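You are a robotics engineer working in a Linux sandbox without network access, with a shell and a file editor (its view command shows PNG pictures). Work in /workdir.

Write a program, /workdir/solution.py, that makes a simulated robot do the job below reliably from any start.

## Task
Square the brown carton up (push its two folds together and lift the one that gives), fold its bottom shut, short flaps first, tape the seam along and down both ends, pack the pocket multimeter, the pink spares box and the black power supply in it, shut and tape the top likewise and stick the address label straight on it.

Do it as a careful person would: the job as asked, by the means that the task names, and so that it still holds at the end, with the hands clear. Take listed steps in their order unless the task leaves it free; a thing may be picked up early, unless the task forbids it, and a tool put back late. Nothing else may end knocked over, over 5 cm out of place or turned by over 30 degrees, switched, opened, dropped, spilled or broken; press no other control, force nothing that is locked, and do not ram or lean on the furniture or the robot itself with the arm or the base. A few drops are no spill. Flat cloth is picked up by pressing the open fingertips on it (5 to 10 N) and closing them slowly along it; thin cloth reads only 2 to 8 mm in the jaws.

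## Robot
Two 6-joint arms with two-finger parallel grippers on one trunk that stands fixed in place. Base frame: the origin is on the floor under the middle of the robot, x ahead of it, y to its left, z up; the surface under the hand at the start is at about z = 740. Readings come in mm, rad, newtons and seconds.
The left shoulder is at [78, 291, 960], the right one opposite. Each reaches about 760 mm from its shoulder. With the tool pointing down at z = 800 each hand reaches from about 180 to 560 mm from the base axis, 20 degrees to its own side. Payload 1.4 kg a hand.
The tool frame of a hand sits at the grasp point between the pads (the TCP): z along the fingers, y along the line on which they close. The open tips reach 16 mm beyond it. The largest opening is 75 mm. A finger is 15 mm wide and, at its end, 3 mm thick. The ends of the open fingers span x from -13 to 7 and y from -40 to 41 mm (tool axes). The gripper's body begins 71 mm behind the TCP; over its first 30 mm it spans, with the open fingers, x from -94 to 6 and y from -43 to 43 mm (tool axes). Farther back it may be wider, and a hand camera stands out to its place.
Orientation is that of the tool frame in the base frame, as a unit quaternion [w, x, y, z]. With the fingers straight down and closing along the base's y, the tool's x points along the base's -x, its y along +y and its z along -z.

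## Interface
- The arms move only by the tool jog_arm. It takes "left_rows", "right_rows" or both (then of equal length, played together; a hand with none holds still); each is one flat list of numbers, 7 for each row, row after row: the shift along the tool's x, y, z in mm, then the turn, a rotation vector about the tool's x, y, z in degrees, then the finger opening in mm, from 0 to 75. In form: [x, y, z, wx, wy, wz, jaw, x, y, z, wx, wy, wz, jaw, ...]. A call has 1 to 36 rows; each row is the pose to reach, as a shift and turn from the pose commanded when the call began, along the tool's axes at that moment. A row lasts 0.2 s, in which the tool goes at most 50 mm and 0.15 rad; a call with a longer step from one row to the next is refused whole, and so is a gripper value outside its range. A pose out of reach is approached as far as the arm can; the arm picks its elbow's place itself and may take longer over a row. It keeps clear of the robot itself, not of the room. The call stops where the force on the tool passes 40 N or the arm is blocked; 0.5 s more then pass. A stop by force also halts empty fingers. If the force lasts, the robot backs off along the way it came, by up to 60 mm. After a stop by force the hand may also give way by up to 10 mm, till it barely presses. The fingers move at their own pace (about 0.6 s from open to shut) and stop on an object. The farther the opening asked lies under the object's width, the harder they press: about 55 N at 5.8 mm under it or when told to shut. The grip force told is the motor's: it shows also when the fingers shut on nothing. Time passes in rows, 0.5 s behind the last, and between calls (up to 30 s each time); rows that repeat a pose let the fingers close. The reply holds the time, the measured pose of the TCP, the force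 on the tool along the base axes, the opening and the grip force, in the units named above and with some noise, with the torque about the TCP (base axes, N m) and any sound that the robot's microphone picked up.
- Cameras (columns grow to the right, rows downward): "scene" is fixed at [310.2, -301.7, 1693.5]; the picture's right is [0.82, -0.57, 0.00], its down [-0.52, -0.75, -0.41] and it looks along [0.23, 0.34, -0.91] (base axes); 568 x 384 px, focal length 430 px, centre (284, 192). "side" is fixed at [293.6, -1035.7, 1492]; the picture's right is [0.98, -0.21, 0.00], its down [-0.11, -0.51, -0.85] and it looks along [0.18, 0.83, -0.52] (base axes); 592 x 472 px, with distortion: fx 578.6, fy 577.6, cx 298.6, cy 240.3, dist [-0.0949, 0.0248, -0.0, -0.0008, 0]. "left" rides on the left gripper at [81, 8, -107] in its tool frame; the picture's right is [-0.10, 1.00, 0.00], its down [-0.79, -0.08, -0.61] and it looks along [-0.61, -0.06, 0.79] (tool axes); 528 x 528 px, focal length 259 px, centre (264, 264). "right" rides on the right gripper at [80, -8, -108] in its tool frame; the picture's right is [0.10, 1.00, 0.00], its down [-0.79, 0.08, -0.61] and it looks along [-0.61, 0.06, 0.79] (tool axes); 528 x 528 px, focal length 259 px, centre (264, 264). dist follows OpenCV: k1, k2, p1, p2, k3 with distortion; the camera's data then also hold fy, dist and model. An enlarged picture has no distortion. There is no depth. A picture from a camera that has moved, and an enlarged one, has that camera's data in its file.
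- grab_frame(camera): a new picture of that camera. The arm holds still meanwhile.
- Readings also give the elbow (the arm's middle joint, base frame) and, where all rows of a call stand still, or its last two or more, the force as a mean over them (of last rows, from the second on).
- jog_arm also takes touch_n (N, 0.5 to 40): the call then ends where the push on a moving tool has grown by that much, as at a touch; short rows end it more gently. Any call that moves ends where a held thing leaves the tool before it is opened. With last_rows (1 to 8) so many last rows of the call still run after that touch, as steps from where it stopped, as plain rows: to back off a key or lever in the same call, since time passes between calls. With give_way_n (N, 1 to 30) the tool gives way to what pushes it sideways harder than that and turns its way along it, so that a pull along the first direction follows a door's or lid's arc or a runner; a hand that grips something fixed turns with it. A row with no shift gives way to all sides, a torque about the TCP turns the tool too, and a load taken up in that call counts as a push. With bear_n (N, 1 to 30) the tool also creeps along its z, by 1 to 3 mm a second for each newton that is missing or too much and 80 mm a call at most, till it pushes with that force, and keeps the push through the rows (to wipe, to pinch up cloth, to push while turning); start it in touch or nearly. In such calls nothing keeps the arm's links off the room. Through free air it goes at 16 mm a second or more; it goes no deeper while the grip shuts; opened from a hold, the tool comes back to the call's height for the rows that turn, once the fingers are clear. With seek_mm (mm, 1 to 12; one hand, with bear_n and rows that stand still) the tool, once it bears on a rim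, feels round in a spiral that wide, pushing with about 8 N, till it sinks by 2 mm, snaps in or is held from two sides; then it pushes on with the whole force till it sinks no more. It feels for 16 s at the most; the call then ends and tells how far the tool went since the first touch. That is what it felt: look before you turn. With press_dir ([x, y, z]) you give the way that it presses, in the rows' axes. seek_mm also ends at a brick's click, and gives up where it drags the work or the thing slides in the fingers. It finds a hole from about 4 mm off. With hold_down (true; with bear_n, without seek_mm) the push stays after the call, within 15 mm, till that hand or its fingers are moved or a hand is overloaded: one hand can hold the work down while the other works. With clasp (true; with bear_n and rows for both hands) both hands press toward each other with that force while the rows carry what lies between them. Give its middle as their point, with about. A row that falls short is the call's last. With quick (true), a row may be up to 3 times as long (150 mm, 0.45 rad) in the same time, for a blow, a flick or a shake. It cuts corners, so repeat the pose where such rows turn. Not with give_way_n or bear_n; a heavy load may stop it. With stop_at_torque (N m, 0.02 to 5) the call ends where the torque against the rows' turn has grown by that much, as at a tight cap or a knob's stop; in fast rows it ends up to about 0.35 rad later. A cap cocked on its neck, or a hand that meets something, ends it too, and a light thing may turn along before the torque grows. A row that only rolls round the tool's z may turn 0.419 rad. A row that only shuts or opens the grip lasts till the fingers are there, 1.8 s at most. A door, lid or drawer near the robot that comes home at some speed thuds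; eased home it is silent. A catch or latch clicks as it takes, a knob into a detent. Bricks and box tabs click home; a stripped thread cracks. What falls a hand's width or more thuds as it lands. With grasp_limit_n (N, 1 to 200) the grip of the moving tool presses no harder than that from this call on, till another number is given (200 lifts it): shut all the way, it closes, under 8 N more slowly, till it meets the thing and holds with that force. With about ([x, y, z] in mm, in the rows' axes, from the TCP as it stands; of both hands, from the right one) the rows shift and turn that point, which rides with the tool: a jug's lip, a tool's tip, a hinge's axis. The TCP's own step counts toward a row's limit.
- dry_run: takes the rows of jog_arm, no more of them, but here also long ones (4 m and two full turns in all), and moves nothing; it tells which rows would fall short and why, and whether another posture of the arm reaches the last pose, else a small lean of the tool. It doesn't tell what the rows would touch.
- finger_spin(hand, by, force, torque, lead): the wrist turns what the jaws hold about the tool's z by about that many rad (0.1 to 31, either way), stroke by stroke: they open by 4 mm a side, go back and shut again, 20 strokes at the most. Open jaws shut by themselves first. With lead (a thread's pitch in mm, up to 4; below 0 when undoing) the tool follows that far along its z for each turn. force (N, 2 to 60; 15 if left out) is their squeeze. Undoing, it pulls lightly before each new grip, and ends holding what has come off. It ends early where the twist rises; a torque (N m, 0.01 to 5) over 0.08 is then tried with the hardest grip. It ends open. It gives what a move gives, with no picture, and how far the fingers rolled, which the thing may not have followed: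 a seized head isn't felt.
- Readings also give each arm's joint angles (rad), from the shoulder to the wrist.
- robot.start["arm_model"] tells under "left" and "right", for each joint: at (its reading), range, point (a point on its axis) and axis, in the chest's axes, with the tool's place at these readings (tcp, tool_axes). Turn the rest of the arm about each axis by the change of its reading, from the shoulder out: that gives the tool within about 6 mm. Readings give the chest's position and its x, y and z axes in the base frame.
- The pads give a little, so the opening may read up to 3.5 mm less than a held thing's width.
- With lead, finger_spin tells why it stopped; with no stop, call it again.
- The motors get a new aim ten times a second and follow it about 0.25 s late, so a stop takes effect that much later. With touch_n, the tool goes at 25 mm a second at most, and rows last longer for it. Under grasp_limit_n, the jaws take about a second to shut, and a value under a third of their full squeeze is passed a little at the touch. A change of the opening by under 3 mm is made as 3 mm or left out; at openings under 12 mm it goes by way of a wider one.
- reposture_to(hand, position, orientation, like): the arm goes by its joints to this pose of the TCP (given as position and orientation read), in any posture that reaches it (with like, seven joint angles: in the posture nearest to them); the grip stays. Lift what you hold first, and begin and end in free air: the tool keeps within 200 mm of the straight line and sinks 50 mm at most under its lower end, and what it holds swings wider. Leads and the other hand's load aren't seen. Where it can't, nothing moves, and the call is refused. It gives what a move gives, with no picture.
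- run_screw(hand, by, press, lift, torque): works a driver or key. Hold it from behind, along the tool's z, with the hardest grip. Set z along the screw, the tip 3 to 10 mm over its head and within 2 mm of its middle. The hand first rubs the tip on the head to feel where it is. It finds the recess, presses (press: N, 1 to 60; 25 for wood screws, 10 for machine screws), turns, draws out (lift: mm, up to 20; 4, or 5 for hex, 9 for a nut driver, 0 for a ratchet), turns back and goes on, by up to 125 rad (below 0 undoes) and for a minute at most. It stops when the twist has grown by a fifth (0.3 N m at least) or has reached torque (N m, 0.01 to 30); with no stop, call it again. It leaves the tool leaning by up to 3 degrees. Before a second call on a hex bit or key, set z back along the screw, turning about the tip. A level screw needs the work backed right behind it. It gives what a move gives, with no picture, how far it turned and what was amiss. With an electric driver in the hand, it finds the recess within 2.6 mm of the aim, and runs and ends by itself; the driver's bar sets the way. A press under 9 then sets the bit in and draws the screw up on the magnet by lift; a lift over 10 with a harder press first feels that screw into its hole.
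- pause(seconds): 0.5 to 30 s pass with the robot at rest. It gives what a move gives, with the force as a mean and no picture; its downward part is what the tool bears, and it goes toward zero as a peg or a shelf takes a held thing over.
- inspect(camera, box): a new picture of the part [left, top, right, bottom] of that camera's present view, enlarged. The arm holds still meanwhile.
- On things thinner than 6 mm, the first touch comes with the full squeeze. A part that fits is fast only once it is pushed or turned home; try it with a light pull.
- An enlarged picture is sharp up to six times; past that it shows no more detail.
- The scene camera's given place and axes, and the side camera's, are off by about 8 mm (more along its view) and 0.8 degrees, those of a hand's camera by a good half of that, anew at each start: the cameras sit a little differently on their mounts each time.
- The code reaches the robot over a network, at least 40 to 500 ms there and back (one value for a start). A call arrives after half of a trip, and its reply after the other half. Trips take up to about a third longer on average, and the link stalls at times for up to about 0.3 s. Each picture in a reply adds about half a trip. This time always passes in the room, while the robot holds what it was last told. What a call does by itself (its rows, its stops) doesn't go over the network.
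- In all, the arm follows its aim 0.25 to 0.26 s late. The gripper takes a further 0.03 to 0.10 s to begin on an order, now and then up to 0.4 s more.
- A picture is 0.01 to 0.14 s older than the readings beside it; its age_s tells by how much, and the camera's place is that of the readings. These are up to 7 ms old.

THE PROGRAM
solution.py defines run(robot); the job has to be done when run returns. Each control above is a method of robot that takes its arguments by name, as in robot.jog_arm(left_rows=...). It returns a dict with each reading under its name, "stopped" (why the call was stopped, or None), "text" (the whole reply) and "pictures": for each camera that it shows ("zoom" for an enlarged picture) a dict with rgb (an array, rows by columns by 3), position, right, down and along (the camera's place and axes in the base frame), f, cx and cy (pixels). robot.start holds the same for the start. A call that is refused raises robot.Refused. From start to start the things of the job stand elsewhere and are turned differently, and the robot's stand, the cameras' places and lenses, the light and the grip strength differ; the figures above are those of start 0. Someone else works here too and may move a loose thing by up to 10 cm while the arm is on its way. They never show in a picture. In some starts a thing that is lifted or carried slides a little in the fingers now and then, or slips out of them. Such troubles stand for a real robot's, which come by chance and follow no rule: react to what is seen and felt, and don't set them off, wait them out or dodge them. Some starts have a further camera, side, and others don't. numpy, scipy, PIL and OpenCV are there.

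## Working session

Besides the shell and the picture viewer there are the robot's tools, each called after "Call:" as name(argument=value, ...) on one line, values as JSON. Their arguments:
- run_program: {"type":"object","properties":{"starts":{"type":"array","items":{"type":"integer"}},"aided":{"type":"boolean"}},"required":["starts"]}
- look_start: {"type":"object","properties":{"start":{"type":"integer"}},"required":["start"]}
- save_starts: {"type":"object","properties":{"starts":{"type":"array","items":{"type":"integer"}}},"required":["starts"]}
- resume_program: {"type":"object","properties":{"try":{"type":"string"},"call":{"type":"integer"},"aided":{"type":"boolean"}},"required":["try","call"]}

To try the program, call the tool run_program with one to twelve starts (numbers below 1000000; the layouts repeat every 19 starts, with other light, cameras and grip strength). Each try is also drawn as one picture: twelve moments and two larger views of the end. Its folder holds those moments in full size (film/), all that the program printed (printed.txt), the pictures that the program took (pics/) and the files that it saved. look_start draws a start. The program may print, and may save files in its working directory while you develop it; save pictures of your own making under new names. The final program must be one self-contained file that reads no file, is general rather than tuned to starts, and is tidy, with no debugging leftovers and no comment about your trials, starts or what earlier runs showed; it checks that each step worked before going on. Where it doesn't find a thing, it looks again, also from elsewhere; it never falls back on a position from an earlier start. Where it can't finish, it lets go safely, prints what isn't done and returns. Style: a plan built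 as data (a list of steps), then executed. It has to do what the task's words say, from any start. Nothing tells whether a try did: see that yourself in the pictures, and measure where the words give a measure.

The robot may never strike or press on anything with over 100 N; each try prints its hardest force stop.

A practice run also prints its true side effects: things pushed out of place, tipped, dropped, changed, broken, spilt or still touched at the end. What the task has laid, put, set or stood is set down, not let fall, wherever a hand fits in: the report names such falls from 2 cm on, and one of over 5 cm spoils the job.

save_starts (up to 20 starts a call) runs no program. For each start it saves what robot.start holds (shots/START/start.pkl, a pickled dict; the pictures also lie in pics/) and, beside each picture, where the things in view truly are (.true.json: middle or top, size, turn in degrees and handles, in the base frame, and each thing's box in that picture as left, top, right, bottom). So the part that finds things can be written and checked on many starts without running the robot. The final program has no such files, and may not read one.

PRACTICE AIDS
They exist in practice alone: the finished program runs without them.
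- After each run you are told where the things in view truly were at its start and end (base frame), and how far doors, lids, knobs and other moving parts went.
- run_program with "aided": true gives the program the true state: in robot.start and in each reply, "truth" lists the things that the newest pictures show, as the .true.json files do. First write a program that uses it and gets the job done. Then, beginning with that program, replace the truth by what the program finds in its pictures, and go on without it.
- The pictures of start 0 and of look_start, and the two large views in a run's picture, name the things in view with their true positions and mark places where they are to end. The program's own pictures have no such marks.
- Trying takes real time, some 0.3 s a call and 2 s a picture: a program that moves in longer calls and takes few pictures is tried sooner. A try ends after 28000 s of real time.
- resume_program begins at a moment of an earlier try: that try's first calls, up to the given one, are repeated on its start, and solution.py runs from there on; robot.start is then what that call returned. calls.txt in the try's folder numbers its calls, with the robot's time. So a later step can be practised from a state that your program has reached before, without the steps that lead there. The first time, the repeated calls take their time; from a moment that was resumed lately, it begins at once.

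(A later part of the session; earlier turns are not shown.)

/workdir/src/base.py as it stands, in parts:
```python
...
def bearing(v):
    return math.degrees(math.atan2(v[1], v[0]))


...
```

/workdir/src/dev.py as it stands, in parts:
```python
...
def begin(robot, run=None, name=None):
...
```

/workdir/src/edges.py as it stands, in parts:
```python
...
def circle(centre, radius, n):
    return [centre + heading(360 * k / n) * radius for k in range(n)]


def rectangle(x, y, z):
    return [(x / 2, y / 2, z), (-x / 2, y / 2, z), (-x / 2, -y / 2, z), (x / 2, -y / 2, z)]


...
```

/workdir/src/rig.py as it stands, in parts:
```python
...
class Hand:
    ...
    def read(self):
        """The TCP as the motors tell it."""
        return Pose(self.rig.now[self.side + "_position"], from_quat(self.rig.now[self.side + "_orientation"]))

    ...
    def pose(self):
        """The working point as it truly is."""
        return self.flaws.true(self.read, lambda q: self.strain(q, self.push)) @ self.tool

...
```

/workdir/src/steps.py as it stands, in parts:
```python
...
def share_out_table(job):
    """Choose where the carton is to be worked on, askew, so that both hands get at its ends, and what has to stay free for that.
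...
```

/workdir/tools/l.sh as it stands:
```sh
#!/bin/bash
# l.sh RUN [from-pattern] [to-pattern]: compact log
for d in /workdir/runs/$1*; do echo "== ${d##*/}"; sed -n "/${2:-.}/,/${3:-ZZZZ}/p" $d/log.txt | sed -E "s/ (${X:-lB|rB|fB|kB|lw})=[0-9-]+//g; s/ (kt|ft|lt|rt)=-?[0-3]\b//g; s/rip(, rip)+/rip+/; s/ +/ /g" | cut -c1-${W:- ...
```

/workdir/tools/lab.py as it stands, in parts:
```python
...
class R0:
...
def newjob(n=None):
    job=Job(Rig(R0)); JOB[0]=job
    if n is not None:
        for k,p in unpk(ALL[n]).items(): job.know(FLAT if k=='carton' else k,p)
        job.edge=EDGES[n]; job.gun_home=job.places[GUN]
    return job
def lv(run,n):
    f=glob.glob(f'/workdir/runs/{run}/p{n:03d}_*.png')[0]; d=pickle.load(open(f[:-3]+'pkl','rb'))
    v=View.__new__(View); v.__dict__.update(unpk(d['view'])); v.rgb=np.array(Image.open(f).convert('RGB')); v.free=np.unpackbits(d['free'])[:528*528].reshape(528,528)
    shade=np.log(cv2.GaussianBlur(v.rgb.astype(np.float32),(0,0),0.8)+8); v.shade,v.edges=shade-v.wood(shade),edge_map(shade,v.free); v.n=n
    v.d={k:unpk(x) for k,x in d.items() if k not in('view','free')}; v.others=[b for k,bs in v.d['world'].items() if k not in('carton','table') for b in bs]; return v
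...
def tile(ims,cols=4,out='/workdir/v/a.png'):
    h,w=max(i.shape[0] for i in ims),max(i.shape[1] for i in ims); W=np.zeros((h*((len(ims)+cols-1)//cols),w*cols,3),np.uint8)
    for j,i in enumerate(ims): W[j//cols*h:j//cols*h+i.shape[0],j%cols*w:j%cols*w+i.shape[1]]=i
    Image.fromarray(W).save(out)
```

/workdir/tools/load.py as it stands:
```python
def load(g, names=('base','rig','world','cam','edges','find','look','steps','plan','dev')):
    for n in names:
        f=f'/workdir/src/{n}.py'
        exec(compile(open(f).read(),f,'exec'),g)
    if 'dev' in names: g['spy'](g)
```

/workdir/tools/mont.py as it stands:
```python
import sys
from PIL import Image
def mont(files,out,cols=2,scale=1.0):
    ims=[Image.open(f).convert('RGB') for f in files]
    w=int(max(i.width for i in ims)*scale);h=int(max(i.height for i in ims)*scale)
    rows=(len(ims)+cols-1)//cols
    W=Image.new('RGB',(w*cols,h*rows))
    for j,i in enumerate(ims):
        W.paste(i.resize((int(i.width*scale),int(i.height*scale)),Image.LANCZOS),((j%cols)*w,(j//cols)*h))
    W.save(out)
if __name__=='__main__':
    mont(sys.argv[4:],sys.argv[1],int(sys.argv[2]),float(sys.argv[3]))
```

Call:
run_program(starts=[0,7,16], aided=true)

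```text
start 0: the program ran to its end; ended at 536 s after 194 calls; force stops 0; side effects: ship carton left bottom is still touched; ship carton back bottom is still touched; picture: runs/053_start0/film.png
truly, at the start (base frame, mm): pocket multimeter middle [516.0, 271.0, 754.0], turned -132.0 degrees; brown carton inside top [474.0, -66.0, 818.0], turned -89.0 degrees; pink spares box middle [389.0, 198.0, 754.0], turned 136.0 degrees; black power supply middle [501.0, 120.0, 755.0], turned 1.0 degrees; address label middle [629.0, 182.0, 815.0], turned -87.0 degrees; brown carton front bottom flap middle [430.0, -67.0, 742.0], turned to 0.0 degrees (shut 90.0, open 0.0); brown carton left bottom flap middle [433.0, -32.0, 748.0], turned to 0.0 degrees (shut 90.0, open 0.0); brown carton back bottom flap middle [432.0, -217.0, 751.0], turned to 0.0 degrees (shut 90.0, open 0.0); brown carton right bottom flap middle [436.0, -252.0, 744.0], turned to -0.0 degrees (shut 90.0, open 0.0); brown carton left wall middle [516.0, -31.0, 748.0], turned to 2.0 degrees (shut 90.0, open 0.0); brown carton back wall middle [518.0, -216.0, 751.0], turned to 178.0 degrees (shut 90.0, open 0.0); brown carton right wall middle [519.0, -251.0, 744.0], turned to 2.0 degrees (shut 90.0, open 0.0); brown carton left top flap middle [598.0, -29.0, 748.0], turned to 0.0 degrees (shut 90.0, open 0.0); brown carton front top flap middle [602.0, -65.0, 742.0], turned to 0.0 degrees (shut 90.0, open 0.0); brown carton back top flap middle [605.0, -214.0, 751.0], turned to 0.0 degrees (shut 90.0, open 0.0); brown carton right top flap middle [601.0, -250.0, 744.0], turned to -0.0 degrees (shut 90.0, open 0.0)
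truly, at the end (base frame, mm): brown carton middle [362.0, -186.0, 864.0], turned -49.0 degrees; pocket multimeter middle [516.0, 271.0, 754.0], turned -132.0 degrees; brown carton inside top [420.0, -136.0, 906.0], turned -49.0 degrees; pink spares box middle [389.0, 198.0, 754.0], turned 136.0 degrees; black power supply middle [501.0, 120.0, 755.0], turned 1.0 degrees; address label middle [629.0, 182.0, 815.0], turned -87.0 degrees; brown carton left bottom flap middle [373.0, -82.0, 900.0], turned to 101.8 degrees (shut 90.0, open 0.0); brown carton front bottom flap middle [362.0, -185.0, 950.0], turned to 1.0 degrees (shut 90.0, open 0.0); brown carton back bottom flap middle [458.0, -111.0, 933.0], turned to 57.6 degrees (shut 90.0, open 0.0); brown carton left wall middle [349.0, -53.0, 864.0], turned to 87.4 degrees (shut 90.0, open 0.0); brown carton back wall middle [483.0, -90.0, 864.0], turned to 92.6 degrees (shut 90.0, open 0.0); brown carton right bottom flap middle [472.0, -193.0, 909.0], turned to 88.9 degrees (shut 90.0, open 0.0); brown carton front top flap middle [362.0, -185.0, 778.0], turned to 0.2 degrees (shut 90.0, open 0.0); brown carton left top flap middle [349.0, -53.0, 782.0], turned to 0.0 degrees (shut 90.0, open 0.0); brown carton right wall middle [495.0, -223.0, 864.0], turned to 87.4 degrees (shut 90.0, open 0.0); brown carton back top flap middle [482.0, -91.0, 778.0], turned to 1.5 degrees (shut 90.0, open 0.0)
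truly, parts that move: brown carton front bottom flap turns from 90 (shut) to 0 (open) degrees: 0 at the start, -4.4 to 11.5 on the way, 1 at the end; brown carton left bottom flap turns from 90 (shut) to 0 (open) degrees: 0 at the start, 0 to 151.4 on the way, 101.8 at the end; brown carton back bottom flap turns from 90 (shut) to 0 (open) degrees: 0 at the start, -2.2 to 76 on the way, 57.6 at the end; brown carton right bottom flap turns from 90 (shut) to 0 (open) degrees: -0 at the start, -0 to 141.5 on the way, 88.9 at the end; brown carton left wall turns from 90 (shut) to 0 (open) degrees: 2 at the start, 2 to 135 on the way, 87.4 at the end; brown carton back wall turns from 90 (shut) to 0 (open) degrees: 178 at the start, 45 to 178 on the way, 92.6 at the end; brown carton right wall turns from 90 (shut) to 0 (open) degrees: 2 at the start, 2 to 135 on the way, 87.4 at the end; brown carton left top flap turns from 90 (shut) to 0 (open) degrees: 0 at the start, 0 to 0 on the way, 0 at the end
fold the bottom's long flaps: the long flaps are caught
fold the bottom's long flaps: the long flaps are caught

start 7: the program ran to its end; ended at 552 s after 194 calls; force stops 0; side effects: ship carton left bottom is still touched; ship carton back bottom is still touched; ship carton front bottom is still touched; picture: runs/053_start7/film.png
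truly, at the start (base frame, mm): brown carton middle [439.0, -73.0, 742.0], turned -99.0 degrees; pocket multimeter middle [553.0, 270.0, 754.0], turned -11.0 degrees; brown carton inside top [397.0, -66.0, 818.0], turned -99.0 degrees; pink spares box middle [387.0, 138.0, 754.0], turned -158.0 degrees; black power supply middle [516.0, 125.0, 755.0], turned -108.0 degrees; address label middle [668.0, 159.0, 815.0], turned -85.0 degrees; brown carton front bottom flap middle [354.0, -59.0, 742.0], turned to 0.0 degrees (shut 90.0, open 0.0); brown carton left bottom flap middle [363.0, -25.0, 748.0], turned to 0.0 degrees (shut 90.0, open 0.0); brown carton back bottom flap middle [330.0, -207.0, 751.0], turned to 0.0 degrees (shut 90.0, open 0.0); brown carton left wall middle [445.0, -38.0, 748.0], turned to 2.0 degrees (shut 90.0, open 0.0); brown carton right bottom flap middle [328.0, -242.0, 744.0], turned to -0.0 degrees (shut 90.0, open 0.0); brown carton back wall middle [415.0, -221.0, 751.0], turned to 178.0 degrees (shut 90.0, open 0.0); brown carton right wall middle [409.0, -255.0, 744.0], turned to 2.0 degrees (shut 90.0, open 0.0); brown carton left top flap middle [526.0, -51.0, 748.0], turned to 0.0 degrees (shut 90.0, open 0.0); brown carton front top flap middle [524.0, -87.0, 742.0], turned to 0.0 degrees (shut 90.0, open 0.0); brown carton back top flap middle [500.0, -234.0, 751.0], turned to 0.0 degrees (shut 90.0, open 0.0)
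truly, at the end (base frame, mm): brown carton middle [367.0, -180.0, 864.0], turned -49.0 degrees; pocket multimeter middle [553.0, 270.0, 754.0], turned -11.0 degrees; brown carton inside top [425.0, -130.0, 906.0], turned -49.0 degrees; pink spares box middle [387.0, 138.0, 754.0], turned -158.0 degrees; black power supply middle [516.0, 125.0, 755.0], turned -108.0 degrees; address label middle [668.0, 159.0, 815.0], turned -85.0 degrees; brown carton left bottom flap middle [378.0, -77.0, 901.0], turned to 100.6 degrees (shut 90.0, open 0.0); brown carton front bottom flap middle [368.0, -180.0, 950.0], turned to 1.1 degrees (shut 90.0, open 0.0); brown carton back bottom flap middle [464.0, -106.0, 933.0], turned to 56.2 degrees (shut 90.0, open 0.0); brown carton left wall middle [355.0, -48.0, 864.0], turned to 87.4 degrees (shut 90.0, open 0.0); brown carton back wall middle [488.0, -85.0, 864.0], turned to 92.6 degrees (shut 90.0, open 0.0); brown carton right bottom flap middle [477.0, -187.0, 909.0], turned to 89.2 degrees (shut 90.0, open 0.0); brown carton front top flap middle [367.0, -180.0, 778.0], turned to 0.0 degrees (shut 90.0, open 0.0); brown carton left top flap middle [355.0, -48.0, 782.0], turned to -0.0 degrees (shut 90.0, open 0.0); brown carton right wall middle [501.0, -217.0, 864.0], turned to 87.4 degrees (shut 90.0, open 0.0); brown carton back top flap middle [487.0, -86.0, 778.0], turned to 1.7 degrees (shut 90.0, open 0.0)
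truly, parts that move: brown carton front bottom flap turns from 90 (shut) to 0 (open) degrees: 0 at the start, -5.8 to 8.6 on the way, 1.1 at the end; brown carton left bottom flap turns from 90 (shut) to 0 (open) degrees: 0 at the start, 0 to 147.4 on the way, 100.6 at the end; brown carton back bottom flap turns from 90 (shut) to 0 (open) degrees: 0 at the start, -2.6 to 71.8 on the way, 56.2 at the end; brown carton left wall turns from 90 (shut) to 0 (open) degrees: 2 at the start, 2 to 135 on the way, 87.4 at the end; brown carton right bottom flap turns from 90 (shut) to 0 (open) degrees: -0 at the start, -0 to 146.5 on the way, 89.2 at the end; brown carton back wall turns from 90 (shut) to 0 (open) degrees: 178 at the start, 45 to 178 on the way, 92.6 at the end; brown carton right wall turns from 90 (shut) to 0 (open) degrees: 2 at the start, 2 to 135 on the way, 87.4 at the end; brown carton left top flap turns from 90 (shut) to 0 (open) degrees: 0 at the start, 0 to 0 on the way, -0 at the end
fold the bottom's long flaps: the long flaps are caught
fold the bottom's long flaps: the long flaps are caught

start 16: the program ran to its end; ended at 270 s after 100 calls; force stops 0; side effects: ship adapter is still touched; picture: runs/053_start16/film.png
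truly, at the start (base frame, mm): pocket multimeter middle [457.0, 198.0, 754.0], turned -113.0 degrees; brown carton inside top [332.0, -247.0, 818.0], turned -73.0 degrees; pink spares box middle [360.0, 77.0, 754.0], turned 102.0 degrees; black power supply middle [459.0, 17.0, 755.0], turned 12.0 degrees; address label middle [602.0, 72.0, 815.0], turned -71.0 degrees; brown carton left wall middle [362.0, -201.0, 748.0], turned to 2.0 degrees (shut 90.0, open 0.0); brown carton left bottom flap middle [283.0, -226.0, 748.0], turned to 0.0 degrees (shut 90.0, open 0.0); brown carton left top flap middle [441.0, -177.0, 748.0], turned to 0.0 degrees (shut 90.0, open 0.0); brown carton front bottom flap middle [290.0, -260.0, 742.0], turned to 0.0 degrees (shut 90.0, open 0.0); brown carton front top flap middle [455.0, -210.0, 742.0], turned to 0.0 degrees (shut 90.0, open 0.0); brown carton back wall middle [416.0, -378.0, 751.0], turned to 178.0 degrees (shut 90.0, open 0.0); brown carton back bottom flap middle [334.0, -404.0, 751.0], turned to 0.0 degrees (shut 90.0, open 0.0); brown carton back top flap middle [499.0, -353.0, 751.0], turned to 0.0 degrees (shut 90.0, open 0.0); carton leaflet middle [702.0, -235.0, 873.0], turned -85.0 degrees; label feeder middle [627.0, 81.0, 777.0], turned -71.0 degrees
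truly, at the end (base frame, mm): brown carton middle [372.0, -235.0, 742.0], turned -73.0 degrees; pocket multimeter middle [457.0, 198.0, 754.0], turned -113.0 degrees; brown carton inside top [332.0, -247.0, 818.0], turned -73.0 degrees; pink spares box middle [360.0, 77.0, 754.0], turned 102.0 degrees; black power supply middle [504.0, 14.0, 755.0], turned 16.0 degrees; address label middle [602.0, 72.0, 815.0], turned -71.0 degrees; label feeder middle [627.0, 81.0, 777.0], turned -71.0 degrees; brown carton left top flap middle [441.0, -177.0, 748.0], turned to 0.0 degrees (shut 90.0, open 0.0); brown carton front top flap middle [455.0, -210.0, 742.0], turned to 0.0 degrees (shut 90.0, open 0.0); brown carton left wall middle [362.0, -201.0, 748.0], turned to 2.0 degrees (shut 90.0, open 0.0); brown carton back bottom flap middle [334.0, -404.0, 751.0], turned to 0.0 degrees (shut 90.0, open 0.0); brown carton left bottom flap middle [283.0, -226.0, 748.0], turned to 0.0 degrees (shut 90.0, open 0.0); brown carton back wall middle [416.0, -378.0, 751.0], turned to 178.0 degrees (shut 90.0, open 0.0); brown carton front bottom flap middle [290.0, -260.0, 742.0], turned to 0.0 degrees (shut 90.0, open 0.0); carton leaflet middle [702.0, -235.0, 873.0], turned -85.0 degrees; blue tape gun middle [454.0, -614.0, 769.0], turned 30.0 degrees
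truly, parts that move: brown carton left wall turns from 90 (shut) to 0 (open) degrees: 2 at the start, 2 to 2 on the way, 2 at the end; brown carton left bottom flap turns from 90 (shut) to 0 (open) degrees: 0 at the start, 0 to 0 on the way, 0 at the end; brown carton left top flap turns from 90 (shut) to 0 (open) degrees: 0 at the start, 0 to 0 on the way, 0 at the end; brown carton front bottom flap turns from 90 (shut) to 0 (open) degrees: 0 at the start, 0 to 0 on the way, 0 at the end; brown carton front top flap turns from 90 (shut) to 0 (open) degrees: 0 at the start, 0 to 0 on the way, 0 at the end; brown carton back wall turns from 90 (shut) to 0 (open) degrees: 178 at the start, 178 to 178 on the way, 178 at the end; brown carton back bottom flap turns from 90 (shut) to 0 (open) degrees: 0 at the start, 0 to 0 on the way, 0 at the end; brown carton back top flap turns from 90 (shut) to 0 (open) degrees: 0 at the start, 0 to 0 on the way, 0 at the end
make room: a hand was stopped: stopped in row 8 (left hand): the force on the tool changed by as much as was asked; the commanded pose now lies on the row's line, as far along as the tool got
make room: the black power supply is not in the fingers
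```

```bash
cd /workdir && W=170 tools/l.sh 053
```

```text
== 053_start0
MARK survey call 60 t=141
MARK share call 60 t=141
 see gun p29 e0.67 c0.79 d0.4 moved [4.5 0.8] 
took tape gun 21.8 lm-1,0,0 F1,0,0 rm0,0,0 F1,-1,1 C 516 -66 742 -89 0
held 69.2 [-0.9 0.2 -0.8] -0.3 lm-1,0,0 F1,0,1 rm2,-2,1 F2,-2,-5 C 516 -66 742 -89 0
held 68.4 [-0.9 0.4 -0.6] -0.0 lm-1,-1,0 F1,0,0 rm0,-2,0 F4,-5,-5 C 516 -66 742 -89 0
 see gun p32 e0.67 c0.81 d0.4 moved [1.8 0.1] 
MARK gun call 75 t=194
MARK room call 75 t=194
 see carton p33 e0.34 c0.95 d0.2 moved [1.8 0.3] 
drag lm-3,0,0 F-1,3,5 rm-3,0,0 F-2,1,3 C 406 -134 742 -90 0
 see carton p35 e0.39 c0.93 d0.2 moved [8.8 0.3] 
 see carton p37 e0.36 c0.94 d0.3 moved [0.5 0.1] 
table 740.2 740.5 lm-1,-1,4 F-4,8,12 rm-1,0,5 F-2,-1,10 C 405 -134 742 -90 0
between 372.7 5.7 lm-1,0,1 F0,6,3 rm-2,0,0 F-3,-4,2 C 406 -124 743 -90 0
open 11 lm2,1,0 F0,11,-2 rm-4,-1,-3 F0,-11,2 C 406 -124 743 -91 1
far lm6,4,-2 F1,10,0 rm-5,-3,-1 F-2,-10,-1 C 409 -161 828 -94 53
 see box p39 e0.54 d0.1 moved [6.9 0.6] skew -3/-2 [ 0 -1 0 0] 1s
MARK square call 111 t=290
 see box p41 e0.66 d0.4 moved [3.6 0. ] skew -3/-2 [-1 1 2 1] 1s
pinch 3.1 lm-1,2,-2 F-2,2,-1 rm0,0,0 F0,0,0 C 434 -122 806 -91 32
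down 3.1 lm1,-1,3 F2,-2,6 rm0,0,0 F0,0,0 C 358 -216 864 -50 90
 see box p42 e0.51 d0.1 moved [2.2 0.1] skew 1/2 [ 0 -1 0 0] 1s
MARK stood call 124 t=326
 see box p44 e0.65 d0.1 moved [1.5 0.6] skew 2/2 [-3 1 0 1] 1s
fold lm-1,1,-1 F-4,5,0 rm0,-4,-1 F7,-2,4 C 355 -216 864 -50 90
fold lm-3,2,-2 F-1,0,5 rm3,-5,-2 F1,-3,1 C 355 -216 864 -50 90
fold lm-4,3,-4 F1,0,4 rm5,-5,0 F-4,-2,3 C 355 -216 864 -50 90
fold lm-6,7,-5 F0,0,0 rm3,-1,-1 F-1,1,2 C 355 -216 864 -50 90
 see box p46 e0.53 d0.1 moved [1.2 1.1] skew 2/2 [93 85 0 1] 2s
MARK short call 141 t=376
 see box p48 e0.56 d0.1 moved [1. 0.1] skew 2/2 [93 85 0 1] 2s
held 2.8 lm0,0,0 F0,0,0 rm0,-1,1 F-1,0,1 C 357 -216 864 -51 90
tucked lm-1,-1,0 F0,0,6 rm-1,0,1 F0,0,2 C 355 -217 864 -51 90
 see box p50 e0.52 d0.1 moved [3.1 0.6] skew 1/2 [89 87 -1 32] 1s
MARK tuck call 154 t=415
 see box p52 e0.56 d0.1 moved [1.6 0.9] skew 3/2 [88 89 -1 32] 1s
fold lm-3,-1,-5 F3,1,6 rm0,-1,0 F-3,-4,1 C 358 -216 864 -49 90
fold lm-22,10,-27 F0,1,3 rm7,7,2 F-3,0,-2 C 364 -186 864 -53 90
TROUBLE long the long flaps are caught
 at lm-22,10,-27 F0,1,3 rm7,7,2 F-3,0,-2 C 364 -186 864 -53 90
MARK trouble1 call 163 t=435
 see box p55 e0.58 d0.1 moved [37.2 1.6] skew 2/2 [91 88 0 45] 2s
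 see box p55 e0.49 d0.1 moved [36. 1.3] skew 3/2 [ 1 2 0 45] 2s
 see box p55 e0.15 d0.3 UNSURE moved [69.6 2.2] skew 2/2 [-2 0 1 67] 2s
 see box p55 e0.11 d0.2 UNSURE moved [28. 2.3] skew -2/2 [-1 2 8 19] 2s
 see box p57 e0.46 d0.2 moved [0.4 0.1] skew 3/2 [91 90 0 42] 1s
slid lm-3,4,-8 F-8,10,1 rm8,-6,-2 F6,-8,0 C 360 -226 864 -46 90
 see box p59 e0.47 d0.1 moved [3.1 3.7] skew 3/3 [93 88 -1 45] 2s
MARK slid call 185 t=511
 see box p61 e0.53 d0.1 moved [0.1 0.2] skew 3/3 [94 89 1 45] 2s
fold lm-10,0,-10 F-1,3,2 rm4,3,1 F-1,-2,1 C 371 -215 865 -43 90
fold lm-24,14,-30 F1,-2,3 rm8,7,2 F0,0,0 C 362 -186 864 -49 90
TROUBLE long the long flaps are caught
 at lm-24,14,-30 F1,-2,3 rm8,7,2 F0,0,0 C 362 -186 864 -49 90
MARK trouble2 call 194 t=536
== 053_start16
MARK survey call 60 t=147
MARK share call 60 t=147
 see gun p29 e0.67 c0.85 d0.4 moved [2.1 0.3] 
took tape gun 21.8 lm0,0,0 F1,0,0 rm0,0,1 F0,0,2 C 372 -235 742 -73 0
held 52.4 [1.1 0.4 0.6] 0.2 lm0,0,0 F1,0,0 rm2,-2,2 F1,-1,-5 C 372 -235 742 -73 0
held 55.3 [ 1.3 1.2 -0.2] -0.2 lm0,0,0 F1,0,0 rm0,-1,2 F-1,1,-4 C 372 -235 742 -73 0
 see gun p32 e0.69 c0.81 d0.4 moved [2.2 0.1] 
MARK gun call 75 t=204
 see supply p33 e0.79 c0.55 d0.3 moved [0.2 0.7] 
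 !! call 81 stopped in row 8 (left hand): the force on the tool changed by as much as was asked; the commanded pose now lies on the row's line, as far along as the tool g
TROUBLE room a hand was stopped: stopped in row 8 (left hand): the force on the tool changed by as much as was asked; the commanded pose now lies on the row's line, as fa
 at lm0,0,0 F-1,0,3 rm1,1,0 F-1,-1,0 C 372 -235 742 -73 0
MARK trouble1 call 82 t=222
 see supply p35 e0.81 c0.84 d0.4 moved [12.1 1.1] 
 see supply p37 e0.81 c0.62 d0.2 moved [1.9 1.2] 
took black power supply 0.0 lm6,-4,7 F0,0,2 rm2,1,1 F0,0,0 C 372 -235 742 -73 0
TROUBLE room the black power supply is not in the fingers
 at lm6,-4,7 F0,0,2 rm2,1,1 F0,0,0 C 372 -235 742 -73 0
MARK trouble2 call 100 t=270
== 053_start7
MARK survey call 60 t=148
MARK share call 60 t=148
 see gun p29 e0.64 c0.82 d0.3 moved [1.4 0.3] 
took tape gun 21.8 lm0,0,0 F0,0,0 rm-1,0,0 F-2,1,0 C 439 -73 742 -99 0
held 63.7 [8.5 0.7 0.5] 0.8 lm0,0,0 F0,0,0 rm0,-2,-1 F0,0,-5 C 439 -73 742 -99 0
held 68.4 [ 1.6 -0.3 -0.4] 0.3 lm0,0,0 F0,0,0 rm0,-1,2 F-6,5,-4 C 439 -73 742 -99 0
 see gun p32 e0.69 c0.79 d0.3 moved [7.5 0.5] 
MARK gun call 74 t=202
MARK room call 74 t=202
 see carton p33 e0.34 c0.94 d0.2 moved [0.2 0.1] 
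drag lm-1,1,0 F0,4,7 rm0,-5,0 F-2,0,3 C 405 -140 742 -91 0
 see carton p35 e0.37 c0.95 d0.1 moved [9.2 1.6] 
 see carton p37 e0.38 c0.95 d0.3 moved [0.5 0.1] 
table 739.9 741.5 lm-1,0,4 F-3,5,9 rm-2,0,6 F-2,-1,11 C 405 -140 742 -91 0
between 373.4 7.5 lm-1,0,0 F-3,10,7 rm-3,-1,0 F-1,-5,1 C 405 -128 742 -92 0
open 11 lm2,1,0 F2,12,2 rm0,-10,-5 F0,-15,1 C 407 -125 761 -93 10
open 14 lm4,-1,2 F0,13,-1 rm-7,-1,-1 F-1,-13,5 C 406 -130 743 -94 0
far lm0,6,-6 F0,10,0 rm0,-3,0 F-2,-10,1 C 404 -168 826 -93 50
 see box p39 e0.60 d0.1 moved [5.6 0.7] skew -2/-2 [ 0 1 2 -1] 1s
MARK square call 111 t=303
 see box p41 e0.68 d0.4 moved [3.6 0.3] skew -3/-2 [0 2 1 0] 1s
pinch 3.2 lm-1,1,-3 F-2,2,-1 rm-2,2,1 F0,-1,0 C 432 -131 807 -93 33
down 3.2 lm2,-1,4 F2,-2,5 rm-2,2,1 F0,0,0 C 362 -215 864 -50 90
 see box p42 e0.49 d0.1 moved [1. 0.3] skew 0/1 [1 0 0 1] 1s
MARK stood call 124 t=340
 see box p44 e0.63 d0.1 moved [1.5 1. ] skew 2/1 [-1 0 0 2] 1s
fold lm-2,2,-1 F-3,2,1 rm0,-4,-1 F-3,-2,-1 C 358 -213 864 -49 90
fold lm-3,3,-2 F-1,1,4 rm2,-5,-1 F-2,-2,1 C 358 -213 864 -49 90
fold lm-5,5,-4 F2,-1,4 rm4,-6,-1 F-4,0,3 C 358 -213 864 -49 90
fold lm-6,7,-2 F-2,1,3 rm5,-3,0 F0,1,0 C 358 -213 864 -49 90
 see box p46 e0.57 d0.1 moved [3.7 0.7] skew 2/2 [91 90 0 0] 2s
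MARK short call 140 t=391
 see box p48 e0.61 d0.1 moved [1.1 0.2] skew 2/2 [91 90 -1 2] 2s
held 3.0 lm1,0,1 F0,0,0 rm-2,0,1 F0,0,2 C 358 -212 864 -50 90
tucked lm-2,-2,0 F-1,3,6 rm-2,0,1 F-2,0,1 C 357 -213 864 -49 90
 see box p50 e0.42 d0.1 moved [1.5 0.2] skew 1/2 [89 90 -2 33] 1s
MARK tuck call 153 t=431
 see box p52 e0.43 d0.1 moved [1.1 0.1] skew 1/2 [89 91 -2 32] 2s
fold lm-8,-3,-4 F-1,3,4 rm3,1,1 F-4,-3,0 C 365 -209 864 -47 90
fold lm-24,10,-27 F-2,2,4 rm9,9,2 F0,0,0 kt=4 C 367 -183 869 -53 92
TROUBLE long the long flaps are caught
 at lm-24,10,-27 F-2,2,4 rm9,9,2 F0,0,0 kt=4 C 367 -183 869 -53 92
MARK trouble1 call 162 t=451
 see box p55 e0.55 d0.1 moved [41.3 2.3] skew 3/2 [89 88 1 39] 2s
 see box p55 e0.15 d0.3 UNSURE moved [115.9 3. ] skew 4/2 [92 40 4 10] 2s
 see box p55 e0.12 d0.5 UNSURE moved [7.3 2.9] skew -12/2 [ 1 0 82 82] 2s
 see box p55 e0.11 d0.5 UNSURE moved [3.7 2.5] skew 11/2 [1 8 0 3] 2s
 see box p57 e0.38 d0.4 moved [1.4 0.4] skew 2/2 [91 91 1 35] 1s
slid lm-4,4,-7 F-7,7,0 rm6,-6,-4 F5,-8,0 C 365 -218 864 -46 90
 see box p59 e0.62 d0.1 moved [0.9 3.6] skew 2/3 [91 89 1 38] 2s
MARK slid call 185 t=529
 see box p61 e0.42 d0.1 moved [1.6 0.9] skew 2/3 [90 91 1 40] 1s
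fold lm-9,1,-8 F2,0,4 rm4,1,1 F-3,-2,0 kt=4 C 374 -209 864 -43 90
fold lm-24,13,-28 F-2,1,2 rm7,7,2 F-4,-1,-2 C 367 -180 864 -49 90
TROUBLE long the long flaps are caught
 at lm-24,13,-28 F-2,1,2 rm7,7,2 F-4,-1,-2 C 367 -180 864 -49 90
MARK trouble2 call 194 t=551
```

```bash
cd /workdir && X=zz W=170 tools/l.sh 052 'MARK tuck' 'MARK long'; X=zz W=170 tools/l.sh 050 'MARK tuck' 'MARK long'; X=zz W=170 tools/l.sh 053_start0 'MARK tuck' 'MARK trouble1'; ls runs/053_start0 runs/053_start0/film | head -40 | tr '\n' ' '; ls -a | head -30
```

```text
== 052_start0
== 050_start0
MARK tuck call 153 t=412
 see box p52 e0.54 d0.1 moved [2. 0.6] err [-1.4 -1. ] -0.1 skew 3/2 [94 89 -1 32] kB=31 fB=-1 lB=91 lw=88 rB=88 2s
fold lm-10,1,-9 F2,1,5 rm9,0,1 F-4,-2,0 kB=73 kt=4 fB=8 lB=91 lw=87 rB=89 C 371 -213 864 -45 90
fold lm-9,7,-6 F-2,8,23 rm10,-1,1 F-1,-2,2 kB=90 fB=7 lB=91 lw=88 rB=90 C 372 -213 864 -43 90
fold lm-10,5,-5 F-1,9,22 rm8,3,1 F-5,-4,6 kB=90 fB=37 lB=91 lw=87 rB=90 C 371 -214 864 -43 90
fold lm-6,9,-5 F-3,8,20 rm8,8,8 F0,-6,20 kB=90 kt=4 fB=79 lB=91 lw=87 rB=90 C 375 -210 864 -43 90
 see box p54 e0.59 d0.1 moved [13.8 6.5] err [-1.8 -1.5] -0.6 skew 3/3 [93 89 46 53] kB=53 fB=46 lB=91 lw=87 rB=89 2s
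MARK long call 169 t=458
== 050_start10
== 050_start16
MARK tuck call 179 t=481
 see box p60 e0.52 d0.1 moved [1.9 0.2] err [ 0.2 -1.7] 0.6 skew 2/2 [95 57 -2 33] kB=31 fB=-1 lB=92 lw=88 rB=87 2s
fold lm-11,2,-10 F2,1,5 rm9,0,1 F-4,-4,-2 kB=75 fB=9 lB=92 lw=87 rB=89 C 359 -215 864 -45 90
fold lm-9,7,-5 F-2,9,24 rm9,0,1 F-3,-3,-1 kB=90 fB=8 lB=92 lw=88 rB=90 C 359 -216 864 -44 90
fold lm-10,6,-5 F0,8,22 rm7,2,2 F-4,-2,7 kB=90 fB=36 lB=92 lw=87 rB=90 C 358 -217 864 -44 90
fold lm7,10,-4 F-1,6,15 rm7,9,10 F3,-9,25 kB=90 kt=5 fB=72 lB=92 lw=87 rB=90 C 363 -212 864 -44 90
 see box p62 e0.60 d0.1 moved [13.4 6.7] err [-1.1 -0.9] 0.3 skew 3/3 [93 89 42 55] kB=53 fB=42 lB=92 lw=87 rB=89 2s
MARK long call 195 t=532
== 053_start0
MARK tuck call 154 t=415
 see box p52 e0.56 d0.1 moved [1.6 0.9] skew 3/2 [88 89 -1 32] kB=31 fB=-1 lB=92 lw=88 rB=88 1s
fold lm-3,-1,-5 F3,1,6 rm0,-1,0 F-3,-4,1 kB=66 fB=12 lB=92 lw=87 rB=89 C 358 -216 864 -49 90
fold lm-22,10,-27 F0,1,3 rm7,7,2 F-3,0,-2 kB=57 fB=1 lB=102 lw=87 rB=89 C 364 -186 864 -53 90
TROUBLE long the long flaps are caught
 at lm-22,10,-27 F0,1,3 rm7,7,2 F-3,0,-2 kB=57 fB=1 lB=102 lw=87 rB=89 C 364 -186 864 -53 90
MARK trouble1 call 163 t=435
runs/053_start0: calls.txt film film.png log.txt mark_gun.pkl mark_room.pkl mark_share.pkl mark_short.pkl mark_slid.pkl mark_square.pkl mark_stood.pkl mark_survey.pkl mark_trouble1.pkl mark_trouble2.pkl mark_tuck.pkl p001_left.pkl p001_left.png p002_left.pkl p002_left.png p003_left.pkl p003_left.png p004_left.pkl p004_left.png p005_left.pkl p005_left.png p006_left.pkl p006_left.png p007_left.pkl p007_left.png p008_left.pkl p008_left.png p009_left.pkl p009_left.png p010_left.pkl p010_left.png p011_left.pkl p011_left.png p012_left.pkl p012_left.png .
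..
pics
runs
shots
solution.py
src
start0
tools
v
```

```bash
cd /workdir && git init -q . 2>/dev/null; printf 'runs\nshots\npics\nv\nstart0\n__pycache__\n' > .gitignore; git add -A >/dev/null 2>&1; git commit -qm wip 2>&1 | tail -1; ls runs/053_start16/film runs/053_start16/s0*png | tr '\n' ' '; python3 tools/mont.py v/a.png 3 0.8 runs/053_start16/p033*png runs/053_start16/s034*png runs/053_start16/p037*png runs/053_start16/s038*png; sed -n 78,101p runs/053_start16/calls.txt | cut -c1-200
```

```text
bash: line 258: git: command not found
runs/053_start16/s034_trouble_scene.png runs/053_start16/s038_trouble_scene.png  runs/053_start16/film: 00_0s.png 01_23s.png 02_37s.png 03_59s.png 04_74s.png 05_99s.png 06_117s.png 07_142s.png 08_189s.png 09_222s.png 10_253s.png 11_270s.png 78 216.9 s grab_frame
79 218.6 s jog_arm
80 219.8 s jog_arm
81 222.1 s jog_arm
82 222.3 s grab_frame
83 223.5 s jog_arm
84 225.8 s jog_arm
85 228.2 s jog_arm
86 229.7 s jog_arm
87 235.1 s jog_arm
88 236.1 s reposture_to
89 239.9 s jog_arm
90 244.5 s jog_arm
91 244.7 s grab_frame
92 245.2 s grab_frame
93 252.5 s jog_arm
94 258.5 s jog_arm
95 258.7 s grab_frame
96 260.4 s jog_arm
97 261.6 s jog_arm
98 264.3 s jog_arm
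99 269.5 s jog_arm
100 269.7 s grab_frame
```

View /workdir/v/a.png

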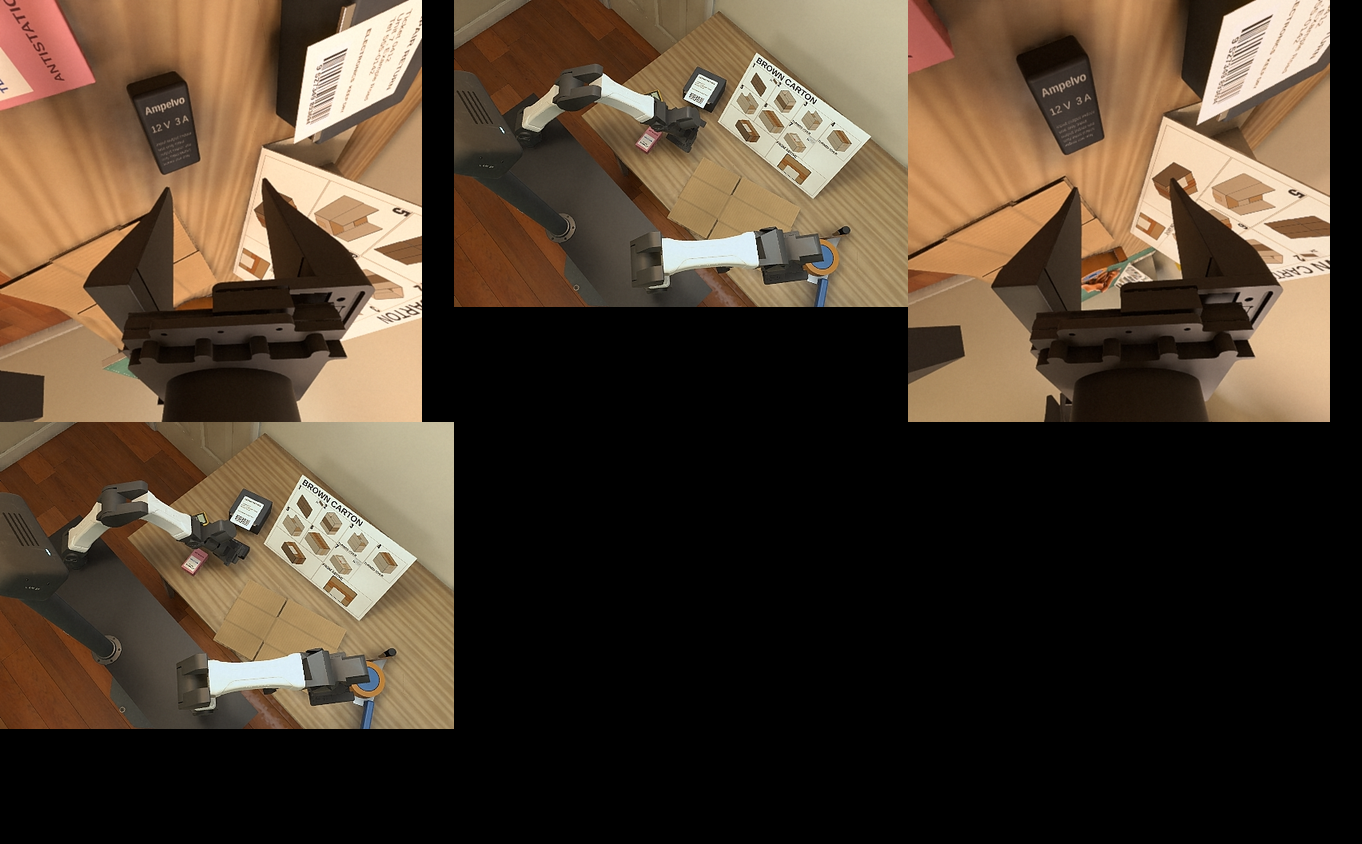

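```bash
cd /workdir && cat > /tmp/w/a.py <<'E'
exec(open('/workdir/tools/lab.py').read())
for m in ('gun','trouble1','trouble2'):
    job=begin(R0 if 0 else type('R',(),dict(start=R0.start,Refused=Exception)),'053_start16',m); h=job.left
    n='black power supply'; t=TR[n]; print(m,t['centre'],t['yaw'],'est',job.places[n].p,bearing(job.places[n].R[:,0]),'tcp',h.pose.p,h.pose.R[:,2].round(2),h.pose.R[:,1].round(2),'goal',h.goal.p,h.width,h.force)
for k in (33,35,37):
    v=lv('053_start16',k); t=v.d['truth'][n]; print(k,t['centre'],t['yaw'])
print({k:(np.round(p.p[:2]),TR.get(k,{}).get('centre')) for k,p in job.places.items()})
E
python3 /tmp/w/a.py; python3 tools/mont.py v/a.png 3 0.8 runs/053_start16/film/{09,10,11}*png
```

```text
gun [459.0, 17.0, 755.0] 12.0 est [466.5  16.1 740. ] -78.78545022040797 tcp [ 299.5  379.8 1010.1] [ 0.4  0.1 -0.9] [-0.3  0.9  0. ] goal [ 300.  380. 1010.] 75.0 [ 0.4 -1.1  0.4]
trouble1 [470.0, 13.0, 755.0] 13.0 est [466.5  16.3 740. ] -78.11036955425404 tcp [476.1  13.7 799.8] [ 0.5 -0.2 -0.9] [0.9 0.2 0.5] goal [476.1  13.7 799.8] 64.8 [-0.8  0.2  3.2]
trouble2 [504.0, 14.0, 755.0] 16.0 est [475.9  10.5 740. ] -78.23797880455562 tcp [482.2   6.1 784.2] [ 0.5 -0.4 -0.8] [0.9 0.2 0.4] goal [475.9  10.5 777.1] 0.0 [ 0.5 -0.2  3.8]
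33 [459.0, 17.0, 755.0] 12.0
35 [470.0, 13.0, 755.0] 13.0
37 [470.0, 13.0, 755.0] 13.0
{'flat carton': (array([ 379., -237.]), None), 'pocket multimeter': (array([464., 198.]), [457.0, 198.0, 754.0]), 'pink spares box': (array([367.,  76.]), [360.0, 77.0, 754.0]), 'black power supply': (array([476.,  11.]), [504.0, 14.0, 755.0]), 'address label': (array([610.,  72.]), [602.0, 72.0, 815.0]), 'tape gun': (array([ 491., -589.]), None), 'leaflet': (array([ 617., -242.]), None)}
```

View /workdir/v/a.png

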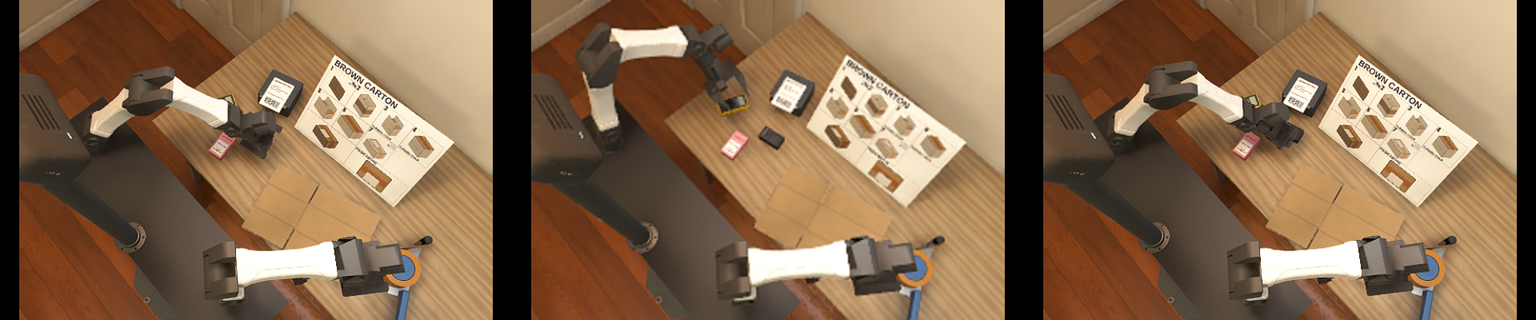

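```bash
cd /workdir && mkdir -p old && cp -r src old/src_053 && cat tools/moves.py && cat > /tmp/w/a.py <<'E'
exec(open('/workdir/tools/lab.py').read())
BR=[440,330,335,370,300,255,380,490,455,305,405,340,335,350,250,320,320,370,330]
ims=[]
for n in range(19):
    job=newjob(n); job.brink=BR[n]; share_out_table(job)
    im=np.full((330,480,3),255,np.uint8); P=lambda p:(int((500-p[1])*0.4),int((900-p[0])*0.4))
    cv2.rectangle(im,P((job.edge,job.brink)),P((900,-700)),(230,215,190),-1)
    for b in job.kept_free: cv2.circle(im,P(b),int(b[3]*.4),(200,230,200),-1)
    for k,bs in job.rig.world.items():
        if k in('table','stand'): continue
        for b in bs:
            c=np.array([P(b.pose@(b.half*s)) for s in itertools.product((-1,1),repeat=3)]); cv2.polylines(im,[cv2.convexHull(c)],True,{'pocket multimeter':(200,160,0),'pink spares box':(255,0,200),'black power supply':(0,0,0)}.get(k,(0,0,255)),1)
    cv2.putText(im,str(n),(5,20),0,.7,(0,0,0),2); ims.append(im[40:310,:460])
tile(ims,4)
E
python3 /tmp/w/a.py
```

```text
exec(open('/workdir/tools/lab.py').read())
log=[]
def pick_up(job,hand,name,grip): log.append(f'{hand.side[0]}:{name.split()[-1][:3]}({grip_room(hand,name,job.places[name]@grip):.1f})')
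def put_down(job,hand,spot): job.know(NAME[0],spot); log.append(str(spot.p[:2].astype(int)))
NAME=[0]; sh=shift
def shift(job,name,*a): NAME[0]=name; sh(job,name,*a)
for n in ([int(a) for a in sys.argv[1:]] or range(19)):
    job=newjob(n); log.clear(); t=time.time()
    try:
        share_out_table(job); lay_gun_ready(job); [make_room(job,k) for k in sorted(ITEMS,key=lambda name: abs(job.places[name].p[0] - 450))]; log.append('|'); job.know_carton(Carton(job.work[ON_BOTTOM],ON_BOTTOM))
        for name in ITEMS:
            if packing_grip(job, name, job.places[name])[0] < 1: shift_item(job, name, *(lambda spot, least=least: packing_grip(job, name, spot)[0] > least for least in (1.8, 1.3)))
            del job.rig.world[name]
        return_gun(job)
    except Trouble as e: log.append(str(e))
    print(n,f'{time.time()-t:.0f}s',*log,flush=True)
```

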